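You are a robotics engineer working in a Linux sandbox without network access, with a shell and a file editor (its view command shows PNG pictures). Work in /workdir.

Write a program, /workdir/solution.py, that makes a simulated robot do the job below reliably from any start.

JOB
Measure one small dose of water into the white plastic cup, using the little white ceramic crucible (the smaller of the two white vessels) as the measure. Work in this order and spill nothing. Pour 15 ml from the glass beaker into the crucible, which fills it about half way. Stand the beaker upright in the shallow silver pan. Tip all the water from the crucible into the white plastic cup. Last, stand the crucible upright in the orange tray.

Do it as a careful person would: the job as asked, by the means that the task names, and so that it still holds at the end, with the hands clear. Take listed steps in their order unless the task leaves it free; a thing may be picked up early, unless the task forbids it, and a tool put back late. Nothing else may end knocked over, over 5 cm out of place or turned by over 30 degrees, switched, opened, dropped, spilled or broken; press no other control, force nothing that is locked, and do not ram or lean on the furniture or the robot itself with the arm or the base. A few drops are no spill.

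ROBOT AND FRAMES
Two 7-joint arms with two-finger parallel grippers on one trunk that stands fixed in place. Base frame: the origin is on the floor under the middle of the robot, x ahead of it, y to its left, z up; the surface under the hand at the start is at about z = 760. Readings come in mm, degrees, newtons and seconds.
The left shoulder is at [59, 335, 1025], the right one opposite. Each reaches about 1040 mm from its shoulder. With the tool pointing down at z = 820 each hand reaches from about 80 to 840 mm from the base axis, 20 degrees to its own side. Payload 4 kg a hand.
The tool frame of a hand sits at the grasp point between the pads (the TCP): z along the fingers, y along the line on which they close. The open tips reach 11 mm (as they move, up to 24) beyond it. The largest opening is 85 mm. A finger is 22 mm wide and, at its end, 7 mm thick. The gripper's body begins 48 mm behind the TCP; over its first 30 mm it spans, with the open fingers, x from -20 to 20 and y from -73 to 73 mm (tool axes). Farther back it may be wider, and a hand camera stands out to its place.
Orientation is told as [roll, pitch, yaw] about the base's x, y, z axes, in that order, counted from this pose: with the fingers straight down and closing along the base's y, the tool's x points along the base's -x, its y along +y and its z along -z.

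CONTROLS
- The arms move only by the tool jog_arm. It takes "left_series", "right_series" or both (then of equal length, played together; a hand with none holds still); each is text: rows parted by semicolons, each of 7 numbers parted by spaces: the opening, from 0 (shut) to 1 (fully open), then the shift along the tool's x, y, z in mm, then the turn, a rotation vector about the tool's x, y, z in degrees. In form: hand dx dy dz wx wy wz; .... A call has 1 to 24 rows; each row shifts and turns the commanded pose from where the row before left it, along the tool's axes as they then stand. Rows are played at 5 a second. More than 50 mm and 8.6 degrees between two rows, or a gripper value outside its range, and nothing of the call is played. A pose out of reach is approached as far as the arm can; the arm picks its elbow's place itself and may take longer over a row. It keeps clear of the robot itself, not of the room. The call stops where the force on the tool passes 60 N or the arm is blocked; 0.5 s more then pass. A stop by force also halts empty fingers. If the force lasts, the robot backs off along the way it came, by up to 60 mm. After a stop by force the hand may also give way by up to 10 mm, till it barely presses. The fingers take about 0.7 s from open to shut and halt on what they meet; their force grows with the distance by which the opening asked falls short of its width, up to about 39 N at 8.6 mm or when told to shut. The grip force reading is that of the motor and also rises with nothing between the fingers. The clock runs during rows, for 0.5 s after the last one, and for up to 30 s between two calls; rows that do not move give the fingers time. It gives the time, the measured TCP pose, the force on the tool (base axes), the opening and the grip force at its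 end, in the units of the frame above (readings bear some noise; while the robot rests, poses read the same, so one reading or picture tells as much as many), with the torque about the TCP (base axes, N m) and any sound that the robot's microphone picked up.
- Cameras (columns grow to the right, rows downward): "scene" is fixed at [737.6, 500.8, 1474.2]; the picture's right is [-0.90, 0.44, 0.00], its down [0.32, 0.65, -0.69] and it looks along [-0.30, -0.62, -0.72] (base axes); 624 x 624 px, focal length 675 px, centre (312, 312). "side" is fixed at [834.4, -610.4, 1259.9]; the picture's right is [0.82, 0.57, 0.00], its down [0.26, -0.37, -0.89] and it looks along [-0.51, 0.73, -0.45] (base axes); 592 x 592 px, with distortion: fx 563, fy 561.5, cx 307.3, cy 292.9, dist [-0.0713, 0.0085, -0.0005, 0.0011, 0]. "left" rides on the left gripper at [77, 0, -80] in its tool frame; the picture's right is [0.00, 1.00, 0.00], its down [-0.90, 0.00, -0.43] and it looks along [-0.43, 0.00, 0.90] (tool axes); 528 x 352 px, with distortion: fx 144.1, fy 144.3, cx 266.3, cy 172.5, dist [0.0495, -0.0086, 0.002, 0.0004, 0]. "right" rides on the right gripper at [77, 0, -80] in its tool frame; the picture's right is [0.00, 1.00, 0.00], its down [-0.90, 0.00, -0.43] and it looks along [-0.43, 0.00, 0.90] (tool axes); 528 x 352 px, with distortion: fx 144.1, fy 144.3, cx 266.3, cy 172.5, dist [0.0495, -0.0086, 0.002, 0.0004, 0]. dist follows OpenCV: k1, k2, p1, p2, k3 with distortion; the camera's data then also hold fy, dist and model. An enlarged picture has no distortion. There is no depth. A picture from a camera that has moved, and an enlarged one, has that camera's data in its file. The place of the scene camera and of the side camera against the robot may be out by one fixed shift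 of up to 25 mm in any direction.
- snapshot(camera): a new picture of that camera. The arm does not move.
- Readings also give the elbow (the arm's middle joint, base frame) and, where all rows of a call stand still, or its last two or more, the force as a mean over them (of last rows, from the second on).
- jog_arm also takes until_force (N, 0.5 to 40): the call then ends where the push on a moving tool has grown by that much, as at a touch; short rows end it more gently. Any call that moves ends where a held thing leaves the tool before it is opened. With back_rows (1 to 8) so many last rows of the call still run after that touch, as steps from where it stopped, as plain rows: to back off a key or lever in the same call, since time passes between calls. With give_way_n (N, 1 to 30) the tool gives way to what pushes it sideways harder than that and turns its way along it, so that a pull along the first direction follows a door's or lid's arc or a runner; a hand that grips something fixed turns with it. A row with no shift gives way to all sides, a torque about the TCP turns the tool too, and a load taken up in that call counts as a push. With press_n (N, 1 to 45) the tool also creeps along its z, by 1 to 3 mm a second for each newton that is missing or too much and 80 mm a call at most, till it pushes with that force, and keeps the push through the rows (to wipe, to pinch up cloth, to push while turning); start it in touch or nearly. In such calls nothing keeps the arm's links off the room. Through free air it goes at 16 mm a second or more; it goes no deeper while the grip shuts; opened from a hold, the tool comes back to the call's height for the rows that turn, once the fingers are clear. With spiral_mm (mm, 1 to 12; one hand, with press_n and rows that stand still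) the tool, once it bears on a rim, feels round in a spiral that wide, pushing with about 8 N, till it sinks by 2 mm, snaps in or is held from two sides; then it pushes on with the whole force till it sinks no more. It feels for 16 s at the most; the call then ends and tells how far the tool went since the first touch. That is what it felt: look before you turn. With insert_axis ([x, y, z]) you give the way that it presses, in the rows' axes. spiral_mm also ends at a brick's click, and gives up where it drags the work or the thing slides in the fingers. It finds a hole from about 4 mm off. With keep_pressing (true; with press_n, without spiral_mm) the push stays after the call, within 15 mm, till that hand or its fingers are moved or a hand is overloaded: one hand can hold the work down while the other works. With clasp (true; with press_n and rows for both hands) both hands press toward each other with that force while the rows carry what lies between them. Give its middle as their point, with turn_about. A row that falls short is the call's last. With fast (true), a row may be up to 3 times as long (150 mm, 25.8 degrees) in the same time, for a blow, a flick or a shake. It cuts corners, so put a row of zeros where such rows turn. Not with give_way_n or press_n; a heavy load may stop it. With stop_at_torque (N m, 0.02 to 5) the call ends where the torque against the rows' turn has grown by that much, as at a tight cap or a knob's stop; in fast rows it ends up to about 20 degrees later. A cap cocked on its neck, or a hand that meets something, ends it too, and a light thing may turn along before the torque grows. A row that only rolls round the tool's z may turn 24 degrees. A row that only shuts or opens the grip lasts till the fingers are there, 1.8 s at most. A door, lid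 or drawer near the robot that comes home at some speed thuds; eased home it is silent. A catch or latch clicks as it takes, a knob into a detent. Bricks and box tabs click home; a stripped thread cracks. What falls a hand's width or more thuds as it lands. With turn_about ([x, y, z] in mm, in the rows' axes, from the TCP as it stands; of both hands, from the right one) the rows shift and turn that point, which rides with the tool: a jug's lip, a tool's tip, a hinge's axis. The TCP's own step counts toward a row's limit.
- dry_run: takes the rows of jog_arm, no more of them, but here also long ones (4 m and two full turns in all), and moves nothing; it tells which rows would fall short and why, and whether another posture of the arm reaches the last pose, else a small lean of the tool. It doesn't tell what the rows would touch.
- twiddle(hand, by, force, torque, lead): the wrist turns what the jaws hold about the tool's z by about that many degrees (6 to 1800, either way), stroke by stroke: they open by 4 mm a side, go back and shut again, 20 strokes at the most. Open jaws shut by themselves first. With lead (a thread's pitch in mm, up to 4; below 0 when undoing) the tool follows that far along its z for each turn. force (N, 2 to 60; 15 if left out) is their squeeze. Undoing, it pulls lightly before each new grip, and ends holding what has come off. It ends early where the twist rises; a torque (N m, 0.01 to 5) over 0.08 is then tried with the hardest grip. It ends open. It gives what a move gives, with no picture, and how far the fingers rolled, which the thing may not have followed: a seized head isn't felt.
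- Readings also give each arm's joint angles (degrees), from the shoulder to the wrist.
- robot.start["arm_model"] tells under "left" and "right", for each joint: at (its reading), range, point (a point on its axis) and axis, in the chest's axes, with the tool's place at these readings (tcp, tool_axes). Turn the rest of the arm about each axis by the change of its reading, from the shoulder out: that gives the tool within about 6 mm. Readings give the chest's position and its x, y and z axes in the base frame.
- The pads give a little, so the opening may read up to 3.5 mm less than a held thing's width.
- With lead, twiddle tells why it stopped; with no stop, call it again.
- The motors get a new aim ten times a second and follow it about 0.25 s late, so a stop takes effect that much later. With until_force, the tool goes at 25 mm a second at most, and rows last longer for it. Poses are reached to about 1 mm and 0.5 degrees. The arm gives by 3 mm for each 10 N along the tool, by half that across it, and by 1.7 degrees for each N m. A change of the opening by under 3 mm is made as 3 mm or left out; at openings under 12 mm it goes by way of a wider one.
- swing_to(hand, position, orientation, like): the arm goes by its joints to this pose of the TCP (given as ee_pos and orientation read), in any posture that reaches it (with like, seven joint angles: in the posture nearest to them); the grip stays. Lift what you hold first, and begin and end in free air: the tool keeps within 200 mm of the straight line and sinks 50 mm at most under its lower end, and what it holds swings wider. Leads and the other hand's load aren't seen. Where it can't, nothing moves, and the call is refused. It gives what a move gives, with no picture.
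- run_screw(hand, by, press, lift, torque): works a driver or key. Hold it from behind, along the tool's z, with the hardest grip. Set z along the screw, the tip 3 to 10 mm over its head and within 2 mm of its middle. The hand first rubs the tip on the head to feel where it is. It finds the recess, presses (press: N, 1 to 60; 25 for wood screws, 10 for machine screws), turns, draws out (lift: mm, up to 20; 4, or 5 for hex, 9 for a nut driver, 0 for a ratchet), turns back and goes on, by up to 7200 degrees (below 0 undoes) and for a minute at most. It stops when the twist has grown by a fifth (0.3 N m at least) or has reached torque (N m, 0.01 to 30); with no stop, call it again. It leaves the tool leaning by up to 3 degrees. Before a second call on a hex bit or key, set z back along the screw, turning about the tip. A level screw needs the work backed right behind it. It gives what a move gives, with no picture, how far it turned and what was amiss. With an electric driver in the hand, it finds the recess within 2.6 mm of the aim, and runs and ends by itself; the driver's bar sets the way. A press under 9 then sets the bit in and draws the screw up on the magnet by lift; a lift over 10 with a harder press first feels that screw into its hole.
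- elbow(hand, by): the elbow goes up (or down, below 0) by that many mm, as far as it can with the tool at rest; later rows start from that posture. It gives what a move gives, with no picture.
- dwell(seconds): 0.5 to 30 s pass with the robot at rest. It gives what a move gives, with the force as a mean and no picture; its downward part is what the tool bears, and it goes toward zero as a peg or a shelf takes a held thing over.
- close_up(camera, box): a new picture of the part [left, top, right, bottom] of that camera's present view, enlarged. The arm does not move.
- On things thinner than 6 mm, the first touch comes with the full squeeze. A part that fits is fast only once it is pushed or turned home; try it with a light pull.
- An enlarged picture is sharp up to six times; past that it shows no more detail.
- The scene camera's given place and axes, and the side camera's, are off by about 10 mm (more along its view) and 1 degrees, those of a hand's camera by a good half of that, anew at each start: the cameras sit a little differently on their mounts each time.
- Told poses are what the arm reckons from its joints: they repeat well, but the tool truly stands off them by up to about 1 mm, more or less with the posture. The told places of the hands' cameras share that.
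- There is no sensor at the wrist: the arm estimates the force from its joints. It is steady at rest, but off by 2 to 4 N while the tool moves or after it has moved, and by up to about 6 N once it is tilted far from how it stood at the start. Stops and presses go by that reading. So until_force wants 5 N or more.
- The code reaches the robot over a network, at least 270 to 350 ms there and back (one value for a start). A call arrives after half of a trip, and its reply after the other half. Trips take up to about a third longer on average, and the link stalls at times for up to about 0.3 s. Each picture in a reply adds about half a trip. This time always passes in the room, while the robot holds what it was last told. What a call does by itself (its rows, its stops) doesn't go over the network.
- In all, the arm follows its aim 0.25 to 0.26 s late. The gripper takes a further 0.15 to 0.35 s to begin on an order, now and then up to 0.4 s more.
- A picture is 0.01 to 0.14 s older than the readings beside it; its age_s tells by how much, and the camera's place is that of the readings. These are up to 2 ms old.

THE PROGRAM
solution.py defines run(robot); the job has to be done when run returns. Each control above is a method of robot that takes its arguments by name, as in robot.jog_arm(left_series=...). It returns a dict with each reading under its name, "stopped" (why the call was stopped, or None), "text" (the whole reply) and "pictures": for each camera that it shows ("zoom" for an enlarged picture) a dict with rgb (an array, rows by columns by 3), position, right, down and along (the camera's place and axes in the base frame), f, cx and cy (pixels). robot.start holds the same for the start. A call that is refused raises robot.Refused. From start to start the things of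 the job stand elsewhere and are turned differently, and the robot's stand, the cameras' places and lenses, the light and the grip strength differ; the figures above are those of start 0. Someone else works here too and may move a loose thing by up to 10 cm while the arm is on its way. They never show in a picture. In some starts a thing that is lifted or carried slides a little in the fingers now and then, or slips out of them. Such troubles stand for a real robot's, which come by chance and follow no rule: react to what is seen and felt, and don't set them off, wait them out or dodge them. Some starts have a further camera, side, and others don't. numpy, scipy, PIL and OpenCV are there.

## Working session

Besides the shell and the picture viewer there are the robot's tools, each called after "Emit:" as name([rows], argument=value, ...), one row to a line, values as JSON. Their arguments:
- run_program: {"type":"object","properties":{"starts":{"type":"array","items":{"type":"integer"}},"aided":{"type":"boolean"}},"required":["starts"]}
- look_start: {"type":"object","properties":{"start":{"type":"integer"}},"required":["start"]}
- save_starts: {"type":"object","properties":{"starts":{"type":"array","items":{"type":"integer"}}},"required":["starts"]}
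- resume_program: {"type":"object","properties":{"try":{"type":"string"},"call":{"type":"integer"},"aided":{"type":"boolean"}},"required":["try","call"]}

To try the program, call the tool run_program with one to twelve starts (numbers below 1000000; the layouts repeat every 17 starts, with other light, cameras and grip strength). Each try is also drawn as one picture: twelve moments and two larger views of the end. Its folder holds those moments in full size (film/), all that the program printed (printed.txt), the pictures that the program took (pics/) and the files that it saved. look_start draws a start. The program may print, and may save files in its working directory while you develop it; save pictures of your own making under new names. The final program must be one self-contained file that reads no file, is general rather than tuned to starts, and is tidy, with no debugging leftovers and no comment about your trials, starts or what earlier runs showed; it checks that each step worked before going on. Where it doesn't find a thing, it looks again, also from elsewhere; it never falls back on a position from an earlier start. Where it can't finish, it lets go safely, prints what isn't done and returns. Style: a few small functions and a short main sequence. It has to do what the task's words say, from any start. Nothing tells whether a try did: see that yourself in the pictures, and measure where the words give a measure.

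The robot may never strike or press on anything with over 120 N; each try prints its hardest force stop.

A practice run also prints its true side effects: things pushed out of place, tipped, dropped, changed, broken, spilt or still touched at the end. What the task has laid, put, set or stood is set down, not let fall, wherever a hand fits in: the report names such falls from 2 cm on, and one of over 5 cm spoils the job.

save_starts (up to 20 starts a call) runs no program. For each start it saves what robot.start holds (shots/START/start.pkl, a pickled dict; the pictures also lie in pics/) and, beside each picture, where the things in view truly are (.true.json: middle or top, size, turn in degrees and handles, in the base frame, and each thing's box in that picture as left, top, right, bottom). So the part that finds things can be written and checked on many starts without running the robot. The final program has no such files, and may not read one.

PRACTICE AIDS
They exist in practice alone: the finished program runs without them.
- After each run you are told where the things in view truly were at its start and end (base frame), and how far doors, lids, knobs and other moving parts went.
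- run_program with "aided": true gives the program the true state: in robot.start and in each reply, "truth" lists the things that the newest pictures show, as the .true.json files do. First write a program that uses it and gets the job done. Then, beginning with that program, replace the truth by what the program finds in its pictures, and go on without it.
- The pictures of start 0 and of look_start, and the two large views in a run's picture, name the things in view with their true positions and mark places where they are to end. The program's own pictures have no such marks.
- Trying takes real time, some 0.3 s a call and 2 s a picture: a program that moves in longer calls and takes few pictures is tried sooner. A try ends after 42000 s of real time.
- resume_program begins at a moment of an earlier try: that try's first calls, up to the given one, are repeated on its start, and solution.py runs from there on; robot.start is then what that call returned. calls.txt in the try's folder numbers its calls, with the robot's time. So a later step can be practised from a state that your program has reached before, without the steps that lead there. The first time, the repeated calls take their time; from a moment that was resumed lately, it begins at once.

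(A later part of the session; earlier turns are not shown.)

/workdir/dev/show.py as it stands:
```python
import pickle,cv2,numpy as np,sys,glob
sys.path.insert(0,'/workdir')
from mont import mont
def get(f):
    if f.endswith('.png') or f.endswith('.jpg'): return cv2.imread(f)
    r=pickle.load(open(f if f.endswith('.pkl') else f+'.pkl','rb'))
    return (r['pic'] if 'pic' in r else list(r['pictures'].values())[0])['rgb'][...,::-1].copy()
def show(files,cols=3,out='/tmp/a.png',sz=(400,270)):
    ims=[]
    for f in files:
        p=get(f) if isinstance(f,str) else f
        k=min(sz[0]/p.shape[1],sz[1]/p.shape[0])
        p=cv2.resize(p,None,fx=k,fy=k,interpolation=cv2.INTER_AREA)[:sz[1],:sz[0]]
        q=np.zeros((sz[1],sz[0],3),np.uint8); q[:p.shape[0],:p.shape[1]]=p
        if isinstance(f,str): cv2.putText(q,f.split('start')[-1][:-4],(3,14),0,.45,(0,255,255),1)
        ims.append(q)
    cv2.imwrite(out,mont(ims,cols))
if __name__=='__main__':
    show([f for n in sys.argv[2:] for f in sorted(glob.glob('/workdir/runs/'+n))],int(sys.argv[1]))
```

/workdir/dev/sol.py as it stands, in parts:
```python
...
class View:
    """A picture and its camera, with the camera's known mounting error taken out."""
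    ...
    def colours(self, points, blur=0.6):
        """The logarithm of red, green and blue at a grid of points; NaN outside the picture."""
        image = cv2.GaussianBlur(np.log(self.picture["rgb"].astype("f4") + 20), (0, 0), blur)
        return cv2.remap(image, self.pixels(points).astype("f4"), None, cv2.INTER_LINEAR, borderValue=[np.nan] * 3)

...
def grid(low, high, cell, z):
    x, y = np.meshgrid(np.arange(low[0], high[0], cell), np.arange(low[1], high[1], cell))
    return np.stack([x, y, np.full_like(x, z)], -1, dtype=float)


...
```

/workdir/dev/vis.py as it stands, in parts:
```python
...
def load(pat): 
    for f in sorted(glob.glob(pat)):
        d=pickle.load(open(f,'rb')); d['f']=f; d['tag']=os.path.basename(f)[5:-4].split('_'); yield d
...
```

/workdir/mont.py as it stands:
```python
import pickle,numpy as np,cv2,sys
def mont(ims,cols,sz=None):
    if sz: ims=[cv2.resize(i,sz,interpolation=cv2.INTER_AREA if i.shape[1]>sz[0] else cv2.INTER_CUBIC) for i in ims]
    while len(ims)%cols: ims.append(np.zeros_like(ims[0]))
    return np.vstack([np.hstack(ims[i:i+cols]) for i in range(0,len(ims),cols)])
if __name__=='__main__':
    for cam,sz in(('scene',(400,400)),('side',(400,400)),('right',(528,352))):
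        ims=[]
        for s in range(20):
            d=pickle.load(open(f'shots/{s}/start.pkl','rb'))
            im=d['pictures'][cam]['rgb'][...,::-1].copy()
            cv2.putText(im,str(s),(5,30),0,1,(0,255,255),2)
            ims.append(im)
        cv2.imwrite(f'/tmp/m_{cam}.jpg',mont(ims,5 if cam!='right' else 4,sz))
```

Emit:
run_program(starts=[10,21,103,126,127,128,129,130,131,132,133,134], aided=true)

```text
start 10: the program ran to its end; ended at 378 s after 183 calls; force stops 0; side effects: none; picture: runs/021_start10/film.png
truly, at the start (base frame, mm): lab beaker middle [547.0, -175.0, 807.0], turned 74.0 degrees; crucible middle [425.0, -8.0, 780.0], turned -40.0 degrees; weighing pan middle [757.0, -28.0, 768.0], turned 95.0 degrees; plastic cup middle [518.0, 226.0, 790.0], turned 88.0 degrees; small sample tray middle [689.0, 139.0, 772.0], turned -154.0 degrees
truly, at the end (base frame, mm): lab beaker middle [762.0, -29.0, 811.0], turned 160.0 degrees; crucible middle [690.0, 137.0, 784.0], turned -4.0 degrees; weighing pan middle [759.0, -29.0, 767.0], turned 95.0 degrees; plastic cup middle [518.0, 226.0, 790.0], turned 88.0 degrees; small sample tray middle [689.0, 139.0, 772.0], turned -154.0 degrees; bench cloth middle [363.0, 618.0, 901.0], its own corners [[250.0, 707.0, 901.0], [272.0, 511.0, 901.0], [469.0, 532.0, 901.0], [447.0, 728.0, 901.0]], 100% lying open; keyboard middle [510.0, -540.0, 773.0], turned -87.0 degrees; focus knob middle [410.0, 760.0, 948.0], turned to 0.0 degrees (shut 0.0, open 270.0); metallurgical microscope power switch middle [335.0, 800.0, 941.0], turned to -0.0 degrees (shut 0.0, open 24.0); flat monitor middle [760.0, -600.0, 920.0], turned -93.0 degrees
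truly, parts that move: focus knob turns from 0 (shut) to 270 (open) degrees: 0 at the start, 0 to 0 on the way, 0 at the end; metallurgical microscope power switch turns from 0 (shut) to 24 (open) degrees: -0 at the start, -0 to -0 on the way, -0 at the end
15.8 ml are in the crucible
calls 183 clock 378 real 2595

start 21: the program ran to its end; ended at 478 s after 247 calls; force stops 0; side effects: spilled 9 ml or g; something was spilt; picture: runs/021_start21/film.png
truly, at the start (base frame, mm): lab beaker middle [596.0, -82.0, 807.0], turned -175.0 degrees; crucible middle [541.0, 134.0, 780.0], turned 166.0 degrees; weighing pan middle [597.0, -211.0, 768.0], turned -148.0 degrees; plastic cup middle [482.0, 252.0, 790.0], turned -115.0 degrees; small sample tray middle [389.0, 117.0, 772.0], turned 164.0 degrees; bench cloth middle [363.0, 618.0, 901.0], its own corners [[250.0, 707.0, 901.0], [272.0, 511.0, 901.0], [469.0, 532.0, 901.0], [447.0, 728.0, 901.0]], 100% lying open
truly, at the end (base frame, mm): lab beaker middle [600.0, -213.0, 811.0], turned 128.0 degrees; crucible middle [388.0, 115.0, 784.0], turned 171.0 degrees; weighing pan middle [597.0, -211.0, 767.0], turned -148.0 degrees; plastic cup middle [482.0, 252.0, 790.0], turned -115.0 degrees; small sample tray middle [389.0, 117.0, 772.0], turned 164.0 degrees; bench cloth middle [363.0, 618.0, 901.0], its own corners [[250.0, 707.0, 901.0], [272.0, 511.0, 901.0], [469.0, 532.0, 901.0], [447.0, 728.0, 901.0]], 100% lying open; keyboard middle [510.0, -540.0, 773.0], turned -87.0 degrees; metallurgical microscope power switch middle [335.0, 800.0, 941.0], turned to -0.0 degrees (shut 0.0, open 24.0); flat monitor middle [760.0, -600.0, 920.0], turned -93.0 degrees
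truly, parts that move: focus knob turns from 0 (shut) to 270 (open) degrees: 0 at the start, 0 to 0 on the way, 0 at the end; metallurgical microscope power switch turns from 0 (shut) to 24 (open) degrees: -0 at the start, -0 to -0 on the way, -0 at the end
Taking it afresh: the beaker has slid too far
Taking it afresh: the beaker has left the hand
15.1 ml are in the crucible
calls 247 clock 478 real 2645

start 103: the program ran to its end; ended at 319 s after 147 calls; force stops 0; side effects: spilled 48 ml or g; something was spilt; picture: runs/021_start103/film.png
truly, at the start (base frame, mm): lab beaker middle [416.0, -220.0, 807.0], turned 20.0 degrees; crucible middle [551.0, 53.0, 780.0], turned 98.0 degrees; weighing pan middle [577.0, -135.0, 768.0], turned 111.0 degrees; plastic cup middle [501.0, 136.0, 790.0], turned -7.0 degrees; small sample tray middle [700.0, 166.0, 772.0], turned 37.0 degrees; bench cloth middle [363.0, 618.0, 901.0], its own corners [[250.0, 707.0, 901.0], [272.0, 511.0, 901.0], [469.0, 532.0, 901.0], [447.0, 728.0, 901.0]], 100% lying open
truly, at the end (base frame, mm): lab beaker middle [628.0, 33.0, 807.0], turned -40.0 degrees; crucible middle [551.0, 53.0, 780.0], turned 98.0 degrees; weighing pan middle [577.0, -135.0, 768.0], turned 111.0 degrees; plastic cup middle [501.0, 136.0, 790.0], turned -7.0 degrees; small sample tray middle [700.0, 166.0, 772.0], turned 37.0 degrees; bench cloth middle [363.0, 618.0, 901.0], its own corners [[250.0, 707.0, 901.0], [272.0, 511.0, 901.0], [469.0, 532.0, 901.0], [447.0, 728.0, 901.0]], 100% lying open; focus knob middle [410.0, 760.0, 948.0], turned to 0.0 degrees (shut 0.0, open 270.0); metallurgical microscope power switch middle [335.0, 800.0, 941.0], turned to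 -0.0 degrees (shut 0.0, open 24.0)
truly, parts that move: focus knob turns from 0 (shut) to 270 (open) degrees: 0 at the start, 0 to 0 on the way, 0 at the end; metallurgical microscope power switch turns from 0 (shut) to 24 (open) degrees: -0 at the start, -0 to -0 on the way, -0 at the end
7.8 ml are in the crucible
Stopped: the crucible does not fill. Not done: pour the dose into the crucible; stand the beaker in the pan; tip the water into the cup; stand the crucible in the tray
calls 147 clock 319 real 2620

start 126: the program ran to its end; ended at 381 s after 175 calls; force stops 0; side effects: none; picture: runs/021_start126/film.png
truly, at the start (base frame, mm): lab beaker middle [436.0, -189.0, 807.0], turned 119.0 degrees; crucible middle [530.0, -98.0, 780.0], turned -114.0 degrees; weighing pan middle [568.0, -215.0, 768.0], turned 93.0 degrees; plastic cup middle [469.0, 277.0, 790.0], turned 21.0 degrees; small sample tray middle [672.0, 128.0, 772.0], turned -139.0 degrees
truly, at the end (base frame, mm): lab beaker middle [570.0, -217.0, 811.0], turned 134.0 degrees; crucible middle [672.0, 127.0, 784.0], turned -98.0 degrees; weighing pan middle [568.0, -215.0, 767.0], turned 93.0 degrees; plastic cup middle [469.0, 277.0, 790.0], turned 21.0 degrees; small sample tray middle [672.0, 128.0, 772.0], turned -139.0 degrees; bench cloth middle [363.0, 618.0, 901.0], its own corners [[250.0, 707.0, 901.0], [272.0, 511.0, 901.0], [469.0, 532.0, 901.0], [447.0, 728.0, 901.0]], 100% lying open; keyboard middle [510.0, -540.0, 773.0], turned -87.0 degrees; focus knob middle [410.0, 760.0, 948.0], turned to 0.0 degrees (shut 0.0, open 270.0); metallurgical microscope power switch middle [335.0, 800.0, 941.0], turned to -0.0 degrees (shut 0.0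, open 24.0); flat monitor middle [760.0, -600.0, 920.0], turned -93.0 degrees
truly, parts that move: focus knob turns from 0 (shut) to 270 (open) degrees: 0 at the start, 0 to 0 on the way, 0 at the end; metallurgical microscope power switch turns from 0 (shut) to 24 (open) degrees: -0 at the start, -0 to -0 on the way, -0 at the end
15.0 ml are in the crucible
calls 175 clock 380 real 2201

start 127: the program ran to its end; ended at 339 s after 190 calls; force stops 0; side effects: crucible a tipped; spilled 15 ml or g; something was spilt; picture: runs/021_start127/film.png
truly, at the start (base frame, mm): lab beaker middle [564.0, -225.0, 807.0], turned -127.0 degrees; crucible middle [393.0, -153.0, 780.0], turned 52.0 degrees; weighing pan middle [611.0, -65.0, 768.0], turned -57.0 degrees; plastic cup middle [431.0, 29.0, 790.0], turned -162.0 degrees; small sample tray middle [515.0, 296.0, 772.0], turned -133.0 degrees
truly, at the end (base frame, mm): lab beaker middle [612.0, -62.0, 811.0], turned -101.0 degrees; crucible middle [394.0, -177.0, 777.0], turned 33.0 degrees; weighing pan middle [611.0, -65.0, 767.0], turned -57.0 degrees; plastic cup middle [431.0, 29.0, 790.0], turned -162.0 degrees; small sample tray middle [515.0, 296.0, 772.0], turned -133.0 degrees; bench cloth middle [363.0, 618.0, 901.0], its own corners [[250.0, 707.0, 901.0], [272.0, 511.0, 901.0], [469.0, 532.0, 901.0], [447.0, 728.0, 901.0]], 100% lying open; focus knob middle [410.0, 760.0, 948.0], turned to 0.0 degrees (shut 0.0, open 270.0); metallurgical microscope power switch middle [335.0, 800.0, 941.0], turned to -0.0 degrees (shut 0.0, open 24.0)
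truly, parts that move: focus knob turns from 0 (shut) to 270 (open) degrees: 0 at the start, 0 to 0 on the way, 0 at the end; metallurgical microscope power switch turns from 0 (shut) to 24 (open) degrees: -0 at the start, -0 to -0 on the way, -0 at the end
15.1 ml are in the crucible
Taking it afresh: the crucible has left the hand
Stopped: the crucible is not to be seen. Not done: tip the water into the cup; stand the crucible in the tray
calls 190 clock 336 real 1621

start 128: the program ran to its end; ended at 401 s after 192 calls; force stops 0; side effects: none; picture: runs/021_start128/film.png
truly, at the start (base frame, mm): lab beaker middle [485.0, -241.0, 807.0], turned 4.0 degrees; crucible middle [459.0, -98.0, 780.0], turned -78.0 degrees; weighing pan middle [692.0, -53.0, 768.0], turned 137.0 degrees; plastic cup middle [690.0, 252.0, 790.0], turned -122.0 degrees; small sample tray middle [792.0, 128.0, 772.0], turned 146.0 degrees
truly, at the end (base frame, mm): lab beaker middle [696.0, -53.0, 811.0], turned -168.0 degrees; crucible middle [793.0, 129.0, 784.0], turned 12.0 degrees; weighing pan middle [692.0, -53.0, 767.0], turned 137.0 degrees; plastic cup middle [690.0, 252.0, 790.0], turned -122.0 degrees; small sample tray middle [792.0, 128.0, 772.0], turned 146.0 degrees; bench cloth middle [413.0, 568.0, 901.0], its own corners [[300.0, 657.0, 901.0], [322.0, 461.0, 901.0], [519.0, 482.0, 901.0], [497.0, 678.0, 901.0]], 100% lying open; focus knob middle [460.0, 710.0, 948.0], turned to 0.0 degrees (shut 0.0, open 270.0); metallurgical microscope power switch middle [385.0, 750.0, 941.0], turned to -0.0 degrees (shut 0.0, open 24.0); keyboard middle [560.0, -590.0, 773.0], turned -87.0 degrees; metallurgical microscope photo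 button middle [385.0, 798.0, 946.0], slid to -0.0 (shut 0.0, open 4.0); microscope lamp knob middle [379.0, 860.0, 940.0], turned to 0.0 degrees (shut 0.0, open 120.0)
truly, parts that move: focus knob turns from 0 (shut) to 270 (open) degrees: 0 at the start, 0 to 0 on the way, 0 at the end; metallurgical microscope power switch turns from 0 (shut) to 24 (open) degrees: -0 at the start, -0 to -0 on the way, -0 at the end; metallurgical microscope photo button slides from 0 (shut) to 4 (open) mm: -0 at the start, -0 to -0 on the way, -0 at the end; microscope lamp knob turns from 0 (shut) to 120 (open) degrees: 0 at the start, 0 to 0 on the way, 0 at the end
15.5 ml are in the crucible
calls 192 clock 400 real 2445

start 129: the program ran to its end; ended at 359 s after 174 calls; force stops 0; side effects: none; picture: runs/021_start129/film.png
truly, at the start (base frame, mm): lab beaker middle [548.0, -175.0, 807.0], turned 74.0 degrees; crucible middle [425.0, -8.0, 780.0], turned -40.0 degrees; weighing pan middle [757.0, -28.0, 768.0], turned 95.0 degrees; plastic cup middle [518.0, 226.0, 790.0], turned 88.0 degrees; small sample tray middle [689.0, 139.0, 772.0], turned -154.0 degrees
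truly, at the end (base frame, mm): lab beaker middle [759.0, -30.0, 811.0], turned 161.0 degrees; crucible middle [690.0, 138.0, 784.0], turned -1.0 degrees; weighing pan middle [757.0, -28.0, 767.0], turned 95.0 degrees; plastic cup middle [518.0, 226.0, 790.0], turned 88.0 degrees; small sample tray middle [689.0, 139.0, 772.0], turned -154.0 degrees; bench cloth middle [363.0, 618.0, 901.0], its own corners [[250.0, 707.0, 901.0], [271.0, 511.0, 901.0], [469.0, 532.0, 901.0], [447.0, 728.0, 901.0]], 100% lying open; keyboard middle [510.0, -540.0, 773.0], turned -87.0 degrees; focus knob middle [410.0, 760.0, 948.0], turned to 0.0 degrees (shut 0.0, open 270.0); metallurgical microscope power switch middle [335.0, 800.0, 941.0], turned to -0.0 degrees (shut 0.0, open 24.0); flat monitor middle [760.0, -600.0, 920.0], turned -93.0 degrees
truly, parts that move: focus knob turns from 0 (shut) to 270 (open) degrees: 0 at the start, 0 to 0 on the way, 0 at the end; metallurgical microscope power switch turns from 0 (shut) to 24 (open) degrees: -0 at the start, -0 to -0 on the way, -0 at the end
15.1 ml are in the crucible
calls 174 clock 359 real 2095

start 130: the program ran to its end; ended at 255 s after 122 calls; force stops 0; side effects: none; picture: runs/021_start130/film.png
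truly, at the start (base frame, mm): lab beaker middle [436.0, 27.0, 807.0], turned 117.0 degrees; crucible middle [580.0, 193.0, 780.0], turned -62.0 degrees; weighing pan middle [652.0, -200.0, 768.0], turned -178.0 degrees; plastic cup middle [534.0, 300.0, 790.0], turned -2.0 degrees; small sample tray middle [692.0, 130.0, 772.0], turned 36.0 degrees; bench cloth middle [363.0, 618.0, 901.0], its own corners [[250.0, 707.0, 901.0], [272.0, 511.0, 901.0], [469.0, 532.0, 901.0], [447.0, 728.0, 901.0]], 100% lying open
truly, at the end (base frame, mm): lab beaker middle [656.0, -204.0, 811.0], turned 148.0 degrees; crucible middle [581.0, 193.0, 780.0], turned -62.0 degrees; weighing pan middle [652.0, -201.0, 767.0], turned -178.0 degrees; plastic cup middle [534.0, 300.0, 790.0], turned -2.0 degrees; small sample tray middle [692.0, 130.0, 772.0], turned 36.0 degrees; keyboard middle [510.0, -540.0, 773.0], turned -87.0 degrees; flat monitor middle [760.0, -600.0, 920.0], turned -93.0 degrees
truly, parts that move: focus knob turns from 0 (shut) to 270 (open) degrees: 0 at the start, 0 to 0 on the way, 0 at the end; metallurgical microscope power switch turns from 0 (shut) to 24 (open) degrees: -0 at the start, -0 to -0 on the way, -0 at the end
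15.5 ml are in the crucible
Stopped: the left arm has no clear way. Not done: tip the water into the cup; stand the crucible in the tray
calls 122 clock 255 real 1671

start 131: the program ran to its end; ended at 376 s after 184 calls; force stops 0; side effects: none; picture: runs/021_start131/film.png
truly, at the start (base frame, mm): lab beaker middle [532.0, 71.0, 807.0], turned 77.0 degrees; crucible middle [495.0, -29.0, 780.0], turned 40.0 degrees; weighing pan middle [643.0, -196.0, 768.0], turned 110.0 degrees; plastic cup middle [432.0, 147.0, 790.0], turned -147.0 degrees; small sample tray middle [686.0, 129.0, 772.0], turned -100.0 degrees
truly, at the end (base frame, mm): lab beaker middle [642.0, -196.0, 811.0], turned 99.0 degrees; crucible middle [686.0, 128.0, 784.0], turned 13.0 degrees; weighing pan middle [643.0, -196.0, 767.0], turned 110.0 degrees; plastic cup middle [432.0, 147.0, 790.0], turned -147.0 degrees; small sample tray middle [687.0, 129.0, 772.0], turned -100.0 degrees; bench cloth middle [363.0, 618.0, 901.0], its own corners [[250.0, 707.0, 901.0], [272.0, 511.0, 901.0], [469.0, 532.0, 901.0], [447.0, 728.0, 901.0]], 100% lying open; keyboard middle [510.0, -540.0, 773.0], turned -87.0 degrees; focus knob middle [410.0, 760.0, 948.0], turned to 0.0 degrees (shut 0.0, open 270.0); metallurgical microscope power switch middle [335.0, 800.0, 941.0], turned to -0.0 degrees (shut 0.0, open 24.0); flat monitor middle [760.0, -600.0, 920.0], turned -93.0 degrees
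truly, parts that move: focus knob turns from 0 (shut) to 270 (open) degrees: 0 at the start, 0 to 0 on the way, 0 at the end; metallurgical microscope power switch turns from 0 (shut) to 24 (open) degrees: -0 at the start, -0 to -0 on the way, -0 at the end
15.5 ml are in the crucible
calls 184 clock 376 real 2297

start 132: the program ran to its end; ended at 509 s after 247 calls; force stops 0; side effects: none; picture: runs/021_start132/film.png
truly, at the start (base frame, mm): lab beaker middle [435.0, -117.0, 807.0], turned 19.0 degrees; crucible middle [410.0, 39.0, 780.0], turned 121.0 degrees; weighing pan middle [550.0, -166.0, 768.0], turned -9.0 degrees; plastic cup middle [492.0, 96.0, 790.0], turned 74.0 degrees; small sample tray middle [607.0, 50.0, 772.0], turned -116.0 degrees
truly, at the end (base frame, mm): lab beaker middle [552.0, -168.0, 811.0], turned 142.0 degrees; crucible middle [606.0, 50.0, 784.0], turned 17.0 degrees; weighing pan middle [550.0, -166.0, 767.0], turned -9.0 degrees; plastic cup middle [492.0, 96.0, 790.0], turned 74.0 degrees; small sample tray middle [607.0, 50.0, 772.0], turned -116.0 degrees; bench cloth middle [363.0, 618.0, 901.0], its own corners [[250.0, 707.0, 901.0], [272.0, 511.0, 901.0], [469.0, 532.0, 901.0], [447.0, 728.0, 901.0]], 100% lying open; keyboard middle [510.0, -540.0, 773.0], turned -87.0 degrees; focus knob middle [410.0, 760.0, 948.0], turned to 0.0 degrees (shut 0.0, open 270.0); metallurgical microscope power switch middle [335.0, 800.0, 941.0], turned to -0.0 degrees (shut 0.0, open 24.0); flat monitor middle [760.0, -600.0, 920.0], turned -93.0 degrees
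truly, parts that move: focus knob turns from 0 (shut) to 270 (open) degrees: 0 at the start, 0 to 0 on the way, 0 at the end; metallurgical microscope power switch turns from 0 (shut) to 24 (open) degrees: -0 at the start, -0 to -0 on the way, -0 at the end
14.2 ml are in the crucible
Taking it afresh: the crucible has slid too far
Taking it afresh: the crucible has slid too far
calls 247 clock 509 real 2243

start 133: the program ran to its end; ended at 378 s after 182 calls; force stops 0; side effects: none; picture: runs/021_start133/film.png
truly, at the start (base frame, mm): lab beaker middle [392.0, -64.0, 807.0], turned 12.0 degrees; crucible middle [395.0, -175.0, 780.0], turned 130.0 degrees; weighing pan middle [595.0, 10.0, 768.0], turned 103.0 degrees; plastic cup middle [390.0, 45.0, 790.0], turned -22.0 degrees; small sample tray middle [580.0, 171.0, 772.0], turned 78.0 degrees
truly, at the end (base frame, mm): lab beaker middle [595.0, 13.0, 811.0], turned -93.0 degrees; crucible middle [581.0, 170.0, 784.0], turned -146.0 degrees; weighing pan middle [595.0, 10.0, 767.0], turned 103.0 degrees; plastic cup middle [390.0, 45.0, 790.0], turned -22.0 degrees; small sample tray middle [580.0, 171.0, 772.0], turned 78.0 degrees; bench cloth middle [363.0, 618.0, 901.0], its own corners [[250.0, 707.0, 901.0], [272.0, 511.0, 901.0], [469.0, 532.0, 901.0], [447.0, 728.0, 901.0]], 100% lying open; keyboard middle [510.0, -540.0, 773.0], turned -87.0 degrees; focus knob middle [410.0, 760.0, 948.0], turned to 0.0 degrees (shut 0.0, open 270.0); metallurgical microscope power switch middle [335.0, 800.0, 941.0], turned to -0.0 degrees (shut 0.0, open 24.0); flat monitor middle [760.0, -600.0, 920.0], turned -93.0 degrees
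truly, parts that move: focus knob turns from 0 (shut) to 270 (open) degrees: 0 at the start, 0 to 0 on the way, 0 at the end; metallurgical microscope power switch turns from 0 (shut) to 24 (open) degrees: -0 at the start, -0 to -0 on the way, -0 at the end
13.8 ml are in the crucible
calls 182 clock 378 real 2013

start 134: the program ran to its end; ended at 413 s after 189 calls; force stops 0; side effects: none; picture: runs/021_start134/film.png
truly, at the start (base frame, mm): lab beaker middle [636.0, -234.0, 807.0], turned -9.0 degrees; crucible middle [490.0, -95.0, 780.0], turned 114.0 degrees; weighing pan middle [764.0, -253.0, 768.0], turned -112.0 degrees; plastic cup middle [550.0, 240.0, 790.0], turned -15.0 degrees; small sample tray middle [626.0, -76.0, 772.0], turned -35.0 degrees
truly, at the end (base frame, mm): lab beaker middle [766.0, -254.0, 811.0], turned -174.0 degrees; crucible middle [627.0, -76.0, 784.0], turned 84.0 degrees; weighing pan middle [764.0, -253.0, 767.0], turned -112.0 degrees; plastic cup middle [550.0, 240.0, 790.0], turned -15.0 degrees; small sample tray middle [626.0, -76.0, 772.0], turned -35.0 degrees; bench cloth middle [413.0, 568.0, 901.0], its own corners [[300.0, 657.0, 901.0], [322.0, 461.0, 901.0], [519.0, 482.0, 901.0], [497.0, 678.0, 901.0]], 100% lying open; focus knob middle [460.0, 710.0, 948.0], turned to 0.0 degrees (shut 0.0, open 270.0); metallurgical microscope power switch middle [385.0, 750.0, 941.0], turned to -0.0 degrees (shut 0.0, open 24.0); keyboard middle [560.0, -590.0, 773.0], turned -87.0 degrees; microscope lamp knob middle [379.0, 860.0, 940.0], turned to 0.0 degrees (shut 0.0, open 120.0)
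truly, parts that move: focus knob turns from 0 (shut) to 270 (open) degrees: 0 at the start, 0 to 0 on the way, 0 at the end; metallurgical microscope power switch turns from 0 (shut) to 24 (open) degrees: -0 at the start, -0 to -0 on the way, -0 at the end; microscope lamp knob turns from 0 (shut) to 120 (open) degrees: 0 at the start, 0 to 0 on the way, 0 at the end
15.3 ml are in the crucible
calls 189 clock 412 real 2342
```

```bash
cd /workdir; e(){ grep -v survey runs/021_start$1/ev.txt | cut -c1-${2:-150}; }; e 21 | sed -n '5,60p' | grep -v "take sight"; echo; grep -E "^(10[0-9]|9[5-9]) " runs/021_start21/log.txt | cut -c1-175
```

```text
61 127  plan left cost 0.76 lee 25 lean 30 (0 h6) (0 h-129) (0 h-39)
73 150 take grip beaker sc 0.52 slide [-0.2  0.  -1.4] tw 0 w 69.8 err [-1.2  0.3 -2.2] tilt 0/0 lvl 44.8
75 153 take grip beaker sc 0.49 slide [-0.1  0.  -1.6] tw 0 w 69.8 err [-0.8  0.2 -2. ] tilt 0/-0 lvl 44.8
75 153  plan left cost 0.71 lee 26 lean 30.00003778752033 (0 h-128) (0 h-38)
79 165 measure_out sight l crucible OK sc 0.48 [540.2 134.2] err [-0.8  0.2] dz 0.3 
80 165 measure_out RAISE Slipped the beaker has slid too far
84 172 put_down/touch_down touch 1.8 stopped in row 3 (left hand): the force on the tool changed by as much as was asked; the commanded pose now lies 
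88 178 find sight l beaker OK sc 0.59 [607.7 217.7] err [-1.5  0.2] dz -3.6 head -129/-130 depth None
88 178  plan left cost 0.85 lee 15 lean 30 (0 h-129) (0 h-129) (0 h-39)
100 202 take grip beaker sc 0.54 slide [-0.5  0.  -1.4] tw 0 w 69.8 err [ 0.1 -0.7 -1.8] tilt 0/0 lvl 45.4
102 204 take grip beaker sc 0.55 slide [-0.5  0.  -1.3] tw 0 w 69.8 err [ 0.  -0.3 -0.8] tilt 0/0 lvl 45.2
102 204  plan left cost 0.51 lee 26 lean 29.900037711135926 (0 h-128) (0 h-38)
105 209 measure_out sight l crucible OK sc 0.50 [540.4 134.3] err [-0.6  0.3] dz 0.2 
106 209 measure_out grip beaker sc 0.54 slide [-0.3  0.  -1.1] tw 0 w 69.8 err [-0.5 -0.7 -1.6] tilt 0/-0 lvl 45.4
107 213 measure_out STOPPED stopped in row 9 (left hand): the held thing left the tool; the commanded pose is now the measured one
107 213 measure_out RAISE Slipped the beaker has left the hand
111 217 find sight l beaker no sc 0.12 [572.5 174.1] err [-18.4 -27.4]  
114 217 find guess beaker [598. 190.] [590.9 201.5]
115 217 find sight l beaker OK sc 0.37 [589.8 201.1] err [-1.1 -0.4] dz -1.8 head -165/-166 depth None
115 217  plan left cost 1.27 lee 12 lean 20 (20 h-165) (-20 h-135) (-20 h-45)
129 246 take grip beaker sc 0.44 slide [-0.7  0.  -1.5] tw 0 w 69.8 err [-0.4  0.2 -1.9] tilt 0/0 lvl 48.3
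131 249 take grip beaker sc 0.45 slide [-0.7  0.  -1.9] tw 0 w 69.8 err [-0.5 -0.3 -1.3] tilt 0/0 lvl 48.5
131 249  plan left cost 0.75 lee 19 lean 19.9000279300851 (-20 h-135) (-20 h-45)
136 257 measure_out sight l crucible OK sc 0.47 [540.6 134. ] err [-0.4  0. ] dz 0.4 
137 257 measure_out grip beaker sc 0.44 slide [-1.6  0.  -2.2] tw -3 w 69.5 err [-1.2 -0.1 -1. ] tilt 0/0 lvl 48.5
139 261 measure_out grip beaker sc 0.41 slide [-1.4  0.  -2.2] tw -3 w 69.5 err [-0.2  0.2 -1.7] tilt 29/30 
143 268 measure_out sight l crucible OK sc 0.40 [540.2 133.9] err [-0.8 -0.1] dz -0.2 
143 268 measure_out CONTENT 0.0 23.4(-0)
144 268 measure_out grip beaker sc 0.39 slide [-0.9  0.  -2.8] tw -3 w 69.5 err [-0.7 -0.6 -1.7] tilt 34/35 
146 271 measure_out sight l crucible OK sc 0.39 [540.6 134. ] err [-0.4 -0. ] dz -0.1 
146 271 measure_out/burst BURST [6.7 7.  7.3 7.6 8.  8.3] brim 49.9 [44.8 45.2 45.4 48.3 48.5]
150 280 measure_out sight l crucible OK sc 0.38 [540.5 134.1] err [-0.5  0.1] dz -0.2 
150 280 measure_out CONTENT 6.2 23.1(100)
151 280 measure_out grip beaker sc 0.39 slide [-1.   0.  -2.7] tw -3 w 69.5 err [-1.3 -0.1 -2.1] tilt 34/35 
153 283 measure_out sight l crucible OK sc 0.36 [540.5 133.9] err [-0.5 -0.1] dz -0.2 
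153 283 measure_out/burst BURST [7.6 7.9 8.2 8.4 8.7] brim 51.0 [47.1]
157 291 measure_out sight l crucible OK sc 0.38 [540.6 134.3] err [-0.4  0.3] dz -0.2 
157 291 measure_out CONTENT 12.4 15.2(114)
158 291 measure_out grip beaker sc 0.36 slide [-1.  0. -3.] tw -6 w 69.5 err [-1.5 -0.3 -2.3] tilt 34/35 
160 294 measure_out sight l crucible OK sc 0.37 [540.6 133.9] err [-0.4 -0.1] dz -0.1 
160 294 measure_out/burst BURST [7.3 7.5 7.6] brim 52.0 [48.9]
164 302 measure_out sight l crucible OK sc 0.36 [540.6 134. ] err [-0.4  0. ] dz -0.2 
164 302 measure_out CONTENT 15.1 12.0(118)
166 307  plan left cost 0.44 lee 20 lean 19.9000279300851 (-20 h-45)
172 320 stand sight l pan OK sc 0.59 [ 596.  -210.7] err [-1.   0.3] dz -1.3 
173 320 stand grip beaker sc 0.36 slide [-1.5  0.  -2.7] tw -6 w 69.5 err [-2.  -0.5 -1.9] tilt 1/-0 lvl 54.0
176 325 stand grip beaker sc 0.34 slide [-1.5  0.  -2.4] tw -6 w 69.5 err [-2.1 -0.1 -1.2] tilt 1/-0 lvl 54.2

95 193.3 take jog_arm left [629.2, 245.1, 889.5] [-0.3, 30.3, 51.3] [-21.1, 75.9, -79.5, 43.8, 43.2, 100.9, 103.2] 85.0 [0.5, 2.5, -0.7] None 
96 197.6 take jog_arm left [608.1, 218.2, 828.1] [0.1, 29.8, 51.0] [-22.8, 79.6, -78.8, 55.0, 45.6, 91.6, 98.7] 85.0 [-0.5, 1.7, -1.1] None 
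98 200.5 take jog_arm left [607.7, 218.3, 828.4] [0.1, 29.9, 50.7] [-22.8, 79.6, -78.8, 54.9, 45.5, 91.7, 99.0] 69.8 [0.5, 1.7, -0.8] None 
99 201.7 take jog_arm left [607.8, 218.1, 828.4] [0.1, 29.9, 51.2] [-23.0, 79.5, -78.7, 55.2, 45.5, 91.3, 98.5] 69.8 [0.4, 1.3, 1.7] None 
101 204.5 take jog_arm left [607.8, 218.2, 841.3] [0.1, 29.9, 51.2] [-22.8, 78.5, -78.9, 54.6, 44.7, 92.4, 98.4] 69.8 [-1.2, 2.1, -4.4] None 
103 207.7 measure_out jog_arm left [607.7, 218.1, 842.9] [0.1, 29.9, 51.2] [-22.8, 78.3, -79.0, 54.7, 44.6, 92.4, 98.3] 69.8 [-1.2, 3.2, -4.1] None 
104 208.9 measure_out jog_arm left [606.3, 215.9, 843.3] [-0.5, 30.0, 50.9] [-23.1, 78.2, -79.2, 55.6, 44.5, 91.8, 98.1] 69.8 [1.4, 2.1, -3.6] None 
107 213.0 measure_out jog_arm left [572.7, 174.5, 892.2] [-0.1, 2.4, 50.8] [-16.6, 60.4, -74.0, 78.2, 55.2, 81.5, 74.4] 9.4 [-0.9, 1.4, -0.7] stopped in row 9 (left hand): the
108 214.6 put_down jog_arm left [572.5, 174.1, 891.7] [-0.1, 2.5, 50.8] [-16.6, 60.5, -74.0, 78.2, 55.2, 81.5, 74.5] 0.0 [-0.7, 1.3, -1.0] None 
109 216.1 put_down jog_arm left [573.4, 175.3, 910.3] [-0.2, 2.5, 50.8] [-16.6, 59.1, -74.6, 76.6, 53.8, 83.4, 75.6] 0.0 [-1.4, 1.3, -1.5] None 
```

```bash
cd /workdir; e(){ grep -v survey runs/021_start$1/ev.txt | cut -c1-${2:-150}; }; e 103 | grep -E "CONTENT|BURST|sight r cru|plan"; echo; e 127 | grep -A14 "take sight . crucible" | head -16;  grep -E "take|tip_out|put_d" runs/021_start127/log.txt | tail -11 | cut -c1-190; echo; e 130 | tail -5; tail -3 runs/021_start130/log.txt | cut -c1-150; echo; e 132 | grep -E "grip cruc|RAISE|touch" | cut -c1-130
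```

```text
58 108  plan left cost 1.90 lee 6 lean 20 (0 h-45) (40 h-159) (-20 h66) (0 h-9)
58 108  plan right cost 1.63 lee 14 lean 20 (0 h45) (0 h201) (0 h171) (0 h126)
58 108  plan left cost 1.90 lee 6 lean 20 (0 h-45) (40 h-159) (-20 h66) (0 h-9)
58 108  plan right cost 1.63 lee 14 lean 20 (0 h45) (0 h201) (0 h171) (0 h126)
60 126  plan right cost 1.55 lee 9 lean 0 (0 h201) (0 h171) (20 h201)
75 157  plan right cost 1.13 lee 9 lean -0.40000243687254794 (0 h171) (20 h201)
79 167 measure_out sight r crucible OK sc 0.34 [550.2  53.6] err [-0.8  0.6] dz -9.1 
86 180 measure_out sight r crucible OK sc 0.30 [550.4  54.7] err [-0.6  1.7] dz -6.3 
86 180 measure_out CONTENT 0.0 31.8(-3)
89 186 measure_out sight r crucible OK sc 0.26 [548.4  54.8] err [-2.6  1.8] dz -2.4 
89 186 measure_out/burst BURST [6.7 7.  7.3 7.6 8.  8.3] brim 49.8 [45.  45.2]
93 198 measure_out sight r crucible OK sc 0.30 [550.2  55.2] err [-0.8  2.2] dz -5.2 
93 198 measure_out CONTENT 7.8 21.0(42)
96 203 measure_out sight r crucible OK sc 0.25 [547.2  55.2] err [-3.8  2.2] dz -4.0 
96 203 measure_out/burst BURST [7.2 7.5 7.8 8.1] brim 51.1 [47.4]
100 213 measure_out sight r crucible OK sc 0.30 [549.3  55.4] err [-1.7  2.4] dz -5.2 
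100 213 measure_out CONTENT 0.0 12.1(19)
103 218 measure_out sight r crucible OK sc 0.23 [547.2  55.1] err [-3.8  2.1] dz -3.8 
103 218 measure_out/burst BURST [ 9.2  9.5  9.8 10.1] brim 51.1 [47.4]
107 229 measure_out sight r crucible OK sc 0.30 [548.2  54.1] err [-2.8  1.1] dz -4.8 
107 229 measure_out CONTENT 0.0 4.0(-1)
110 234 measure_out sight r crucible OK sc 0.26 [546.8  55.5] err [-4.2  2.5] dz -4.1 
110 234 measure_out/burst BURST [11.2 11.5 11.8 12.1] brim 51.1 [47.4]
114 245 measure_out sight r crucible OK sc 0.26 [547.  54.] err [-4.  1.] dz 6.6 
114 245 measure_out CONTENT 0.0 4.0(6)
117 250 measure_out sight r crucible OK sc 0.25 [545.7  53.8] err [-5.3  0.8] dz -5.8 
117 250 measure_out/burst BURST [13.2 13.5 13.8 14.1] brim 51.1 [47.4]
121 261 measure_out sight r crucible OK sc 0.28 [548.8  53.8] err [-2.2  0.8] dz -4.5 
121 261 measure_out CONTENT 0.0 4.0(-2)
124 266 measure_out sight r crucible OK sc 0.24 [546.8  55.3] err [-4.2  2.3] dz -4.0 
124 266 measure_out/burst BURST [15.2 15.5 15.8 16.1] brim 51.1 [47.4]
128 277 measure_out sight r crucible OK sc 0.27 [547.   53.7] err [-4.   0.7] dz 6.4 
128 277 measure_out CONTENT 0.0 4.8(5)
131 282 measure_out sight r crucible OK sc 0.24 [547.1  55.1] err [-3.9  2.1] dz -4.2 
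131 282 measure_out/burst BURST [17.2 17.5 17.8 18.1] brim 51.1 [47.4]
135 294 measure_out sight r crucible OK sc 0.27 [547.2  52.4] err [-3.8 -0.6] dz 6.3 
135 294 measure_out CONTENT 0.0 4.0(8)
138 300 put_down plan right cost 0.56 lee 9 lean -0.40000243687254794 (0 h141)

119 246 take sight r crucible OK sc 0.53 [ 392.4 -153.5] err [-0.6 -0.5] dz 0.6 
121 249 take sight r crucible OK sc 0.43 [ 392.6 -153.7] err [-0.4 -0.7] dz 0.7 
124 255 take sight r crucible OK sc 0.47 [ 392.8 -153.8] err [-0.2 -0.8] dz 0.7 
127 259 take grip crucible sc 0.48 slide [1.1 0.  0.8] tw 0 w 38.8 err [-1.2  0.1  0.7] tilt 1/-0 
129 262 take grip crucible sc 0.45 slide [1.4 0.  0.9] tw 0 w 38.4 err [-0.1  0.1  0.8] tilt 1/-1 
129 262  plan right cost 1.25 lee 11 lean 44.60017451627426 (0 h159) (0 h114)
130 265 tip_out STOPPED stopped in row 7 (right hand): the held thing left the tool; the commanded pose is now the measured one
130 265 tip_out RAISE Slipped the crucible has left the hand
134 270 find sight r crucible no sc 0.10 [ 392.4 -153.6] err [-1.6 23.4]  
136 270 find guess crucible [ 414. -198.] [ 394. -177.]
137 270 find sight r crucible no sc 0.14 [ 414. -198.] err [ 20. -21.]  
142 278 find sight r crucible no sc 0.05 [ 392.4 -153.6] err [-1.6 23.4]  
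144 278 find guess crucible [478.   4.] [ 394. -177.]
145 278 find sight r crucible no sc 0.15 [478.   4.] err [ 84. 181.]  
148 285 find sight r crucible no sc 0.13 [ 392.4 -153.6] err [-1.6 23.4]  
150 285 find guess crucible [332.  38.] [ 394. -177.]
118 246.5 take jog_arm right [414.1, -201.2, 910.4] [-0.1, 45.2, -65.1] [-49.1, 65.1, -77.9, 101.7, 19.7, 63.6, 86.2] 57.4 [-0.2, 1.8, 0.1] None 
120 248.8 take jog_arm right [414.9, -201.0, 843.4] [-0.2, 45.2, -65.2] [-47.6, 71.3, -72.6, 103.7, 25.6, 57.9, 87.6] 57.4 [0.3, -0.1, 0.0] None 
122 250.7 take jog_arm right [413.4, -198.8, 840.9] [-0.1, 45.1, -65.2] [-47.4, 71.3, -72.4, 104.1, 25.8, 57.2, 87.4] 57.4 [1.4, 0.9, 0.2] None 
123 255.0 take jog_arm right [392.8, -153.8, 790.8] [0.4, 44.8, -64.8] [-41.8, 74.3, -67.0, 109.7, 30.2, 45.1, 84.1] 57.4 [1.6, -1.1, 1.3] None 
125 257.7 take jog_arm right [393.0, -154.0, 791.1] [0.2, 44.6, -65.0] [-41.6, 74.0, -66.9, 109.7, 30.2, 45.1, 83.9] 38.8 [0.5, 0.6, 0.8] None 
126 259.0 take jog_arm right [392.9, -154.1, 791.2] [-0.4, 44.8, -65.4] [-41.6, 74.2, -66.9, 109.3, 29.9, 45.6, 83.9] 38.8 [1.0, 0.7, 0.8] None 
128 261.8 take jog_arm right [392.6, -153.4, 804.2] [0.1, 45.2, -65.1] [-42.2, 73.3, -68.3, 109.5, 28.8, 46.4, 83.9] 38.4 [0.2, 0.7, -1.3] None 
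130 265.3 tip_out jog_arm right [392.4, -153.5, 888.6] [0.2, 44.9, -64.6] [-44.4, 65.4, -76.5, 107.9, 21.8, 54.2, 81.7] 27.3 [1.1, 1.4, -0.1] stopped in row 7 (right hand): the held thing le
131 267.0 put_down jog_arm right [392.4, -153.6, 888.5] [0.1, 45.1, -64.6] [-44.4, 65.6, -76.5, 107.7, 21.7, 54.3, 81.7] 0.0 [-0.2, 1.2, -0.4] None 
132 268.6 put_down jog_arm right [399.0, -166.9, 903.9] [0.1, 45.1, -64.6] [-46.1, 64.7, -78.0, 105.6, 20.6, 58.1, 82.7] 0.0 [0.4, 2.2, 0.1] None 
133 269.8 put_down jog_arm right [398.6, -166.9, 910.4] [0.1, 45.1, -64.6] [-46.3, 64.2, -78.6, 105.4, 20.0, 58.6, 82.5] 0.0 [2.6, 0.9, -1.7] None 

113 221 stand/find sight l beaker OK sc 0.58 [ 653.4 -202.8] err [-0.9  0.1] dz 0.4 head -33/-32 depth None
115 224 stand/find sight l pan OK sc 0.35 [ 652.9 -203.2] err [ 0.9 -2.2] dz 2.2 
120 239  plan left cost 13.25 lee -21 lean 35 (0 h-45) (0 h25) (20 h-95) (0 h-65)
120 239  plan right cost 232.64 lee -415 lean 45 (0 h45) (0 h115) (0 h10) (20 h10)
122 255  plan left cost 13.10 lee -21 lean 35 (0 h25) (20 h-94) (0 h-64)
120 239.2  swing_to left [331.3, 420.1, 1000.9] [0.3, -0.2, 179.7] [-39.7, 1.1, -21.2, 114.4, 0.2, 64.8, 18.7] 85.1 [0.4, -0.1, -1.2] None 
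121 252.6  jog_arm left [366.4, 220.1, 909.1] [0.1, 2.5, 157.6] [-10.0, 15.1, -35.3, 121.3, 12.4, 44.5, -10.5] 85.1 [-1.0, 0.8, -0.3] None 
122 254.7  jog_arm left [399.9, 149.8, 910.2] [-0.4, 5.2, 135.0] [-4.9, 22.4, -41.5, 113.6, 19.7, 45.7, -2.0] 85.1 [1.0, 0.4, -1.4] None 

112 231 stand/touch_down touch 0.2 stopped in row 17 (left hand): the force on the tool changed by as much as was asked; the comma
136 291 take grip crucible sc 0.42 slide [0.6 0.  1.8] tw 0 w 41.2 err [0.4 0.8 1.5] tilt 0/0 
138 294 take grip crucible sc 0.45 slide [0.4 0.  1.1] tw 0 w 41.2 err [-0.1  1.2  0.8] tilt 0/-0 
144 303 tip_out grip crucible sc 0.39 slide [0.6 0.  1.3] tw 0 w 41.2 err [0.5 0.9 0.7] tilt 0/0 
146 306 tip_out grip crucible sc 0.42 slide [0.3 0.  1.1] tw 0 w 41.2 err [-0.3  0.3  1.1] tilt 13/13 
149 312 tip_out grip crucible sc 0.39 slide [0.5 0.  1.3] tw 0 w 40.7 err [0.5 0.4 1.6] tilt 23/24 
156 330 tip_out grip crucible sc 0.39 slide [0.3 0.  1. ] tw 0 w 40.3 err [0.  0.3 1.3] tilt 22/24 
163 343 stand RAISE Slipped the crucible has slid too far
172 363 put_down/touch_down touch -7.8 None
188 390 take grip crucible sc 0.40 slide [0.5 0.  1.1] tw 0 w 40.3 err [-0.   0.   1.4] tilt 0/-0 
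190 393 take grip crucible sc 0.43 slide [0.5 0.  1.1] tw 0 w 40.3 err [-0.2  0.3  1.2] tilt 0/-0 
194 401 stand grip crucible sc 0.36 slide [-2.7  0.  -6.7] tw 0 w 40.3 err [-3.5 -0.6 -6.7] tilt 0/0 
197 407 stand RAISE Slipped the crucible has slid too far
206 428 put_down/touch_down touch -8.8 None
222 459 take grip crucible sc 0.38 slide [0.5 0.  4.6] tw 0 w 39.9 err [0.5 0.4 4.4] tilt 1/1 
224 461 take grip crucible sc 0.38 slide [-0.4  0.   1.4] tw 0 w 39.9 err [-0.4  0.5  1.1] tilt 1/-0 
230 472 stand grip crucible sc 0.40 slide [0.8 0.  4.4] tw 0 w 39.9 err [ 0.6 -0.5  4.1] tilt 1/-0 
233 478 stand grip crucible sc 0.38 slide [-0.6  0.   2. ] tw 0 w 39.9 err [-0.2 -0.7  1.6] tilt 1/-0 
236 486 stand/touch_down touch 2.3 stopped in row 15 (left hand): the force on the tool changed by as much as was asked; the comma
```

```bash
cd /workdir/dev; python3 - <<'E'
from data import *
g=defaultdict(list)
for f in sorted(glob.glob('/workdir/runs/0[12]*/p*surve*_crucible.pkl')):
    d=pickle.load(open(f,'rb')); im=d['pic']['rgb']; g[f.split('start')[1].split('/')[0],d['kw']['camera']]+=[np.percentile(im.min(2),80)]
print(len(g),sorted([(int(np.max(v)),k[0]+k[1][0]) for k,v in g.items()])[::-1][:14])
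b=[]
for f in glob.glob('/workdir/shots/*/start.pkl')+glob.glob('/workdir/runs/0[12][019]_start1??/start.pkl'):
    s=pickle.load(open(f,'rb'))
    for k in('left','right'):
        v=View(s['pictures'][k]); c=v.colours(grid((430,-200),(600,200),5,760.)); b+=[(int(np.exp(np.nanpercentile(c.min(2),80))-20),f.split('/')[-2].split('start')[-1]+k[0])]
b=sorted(set(b))[::-1]; print(len(b),b[:16],b[-5:])
E
cd ..; python3 dev/show.py 4 '021_start103/p093*' '021_start103/p096*' '021_start103/p100*' '021_start103/p103*' '021_start132/p156*' '021_start132/p163*' '021_start132/p194*' '021_start132/p197*'
```

```text
70 [(255, '103r'), (230, '110r'), (213, '128r'), (212, '103l'), (209, '132l'), (206, '102r'), (204, '33l'), (203, '33r'), (198, '129r'), (197, '132r'), (197, '127r'), (197, '117r'), (195, '120r'), (195, '10l')]
132 [(254, '103r'), (225, '33l'), (223, '103l'), (220, '39r'), (219, '1r'), (217, '1l'), (216, '32r'), (213, '27l'), (209, '29r'), (209, '20l'), (206, '124r'), (205, '19l'), (204, '5l'), (203, '15r'), (203, '14l'), (203, '123l')] [(153, '122l'), (152, '116l'), (150, '130l'), (145, '36l'), (132, '13l')]
```

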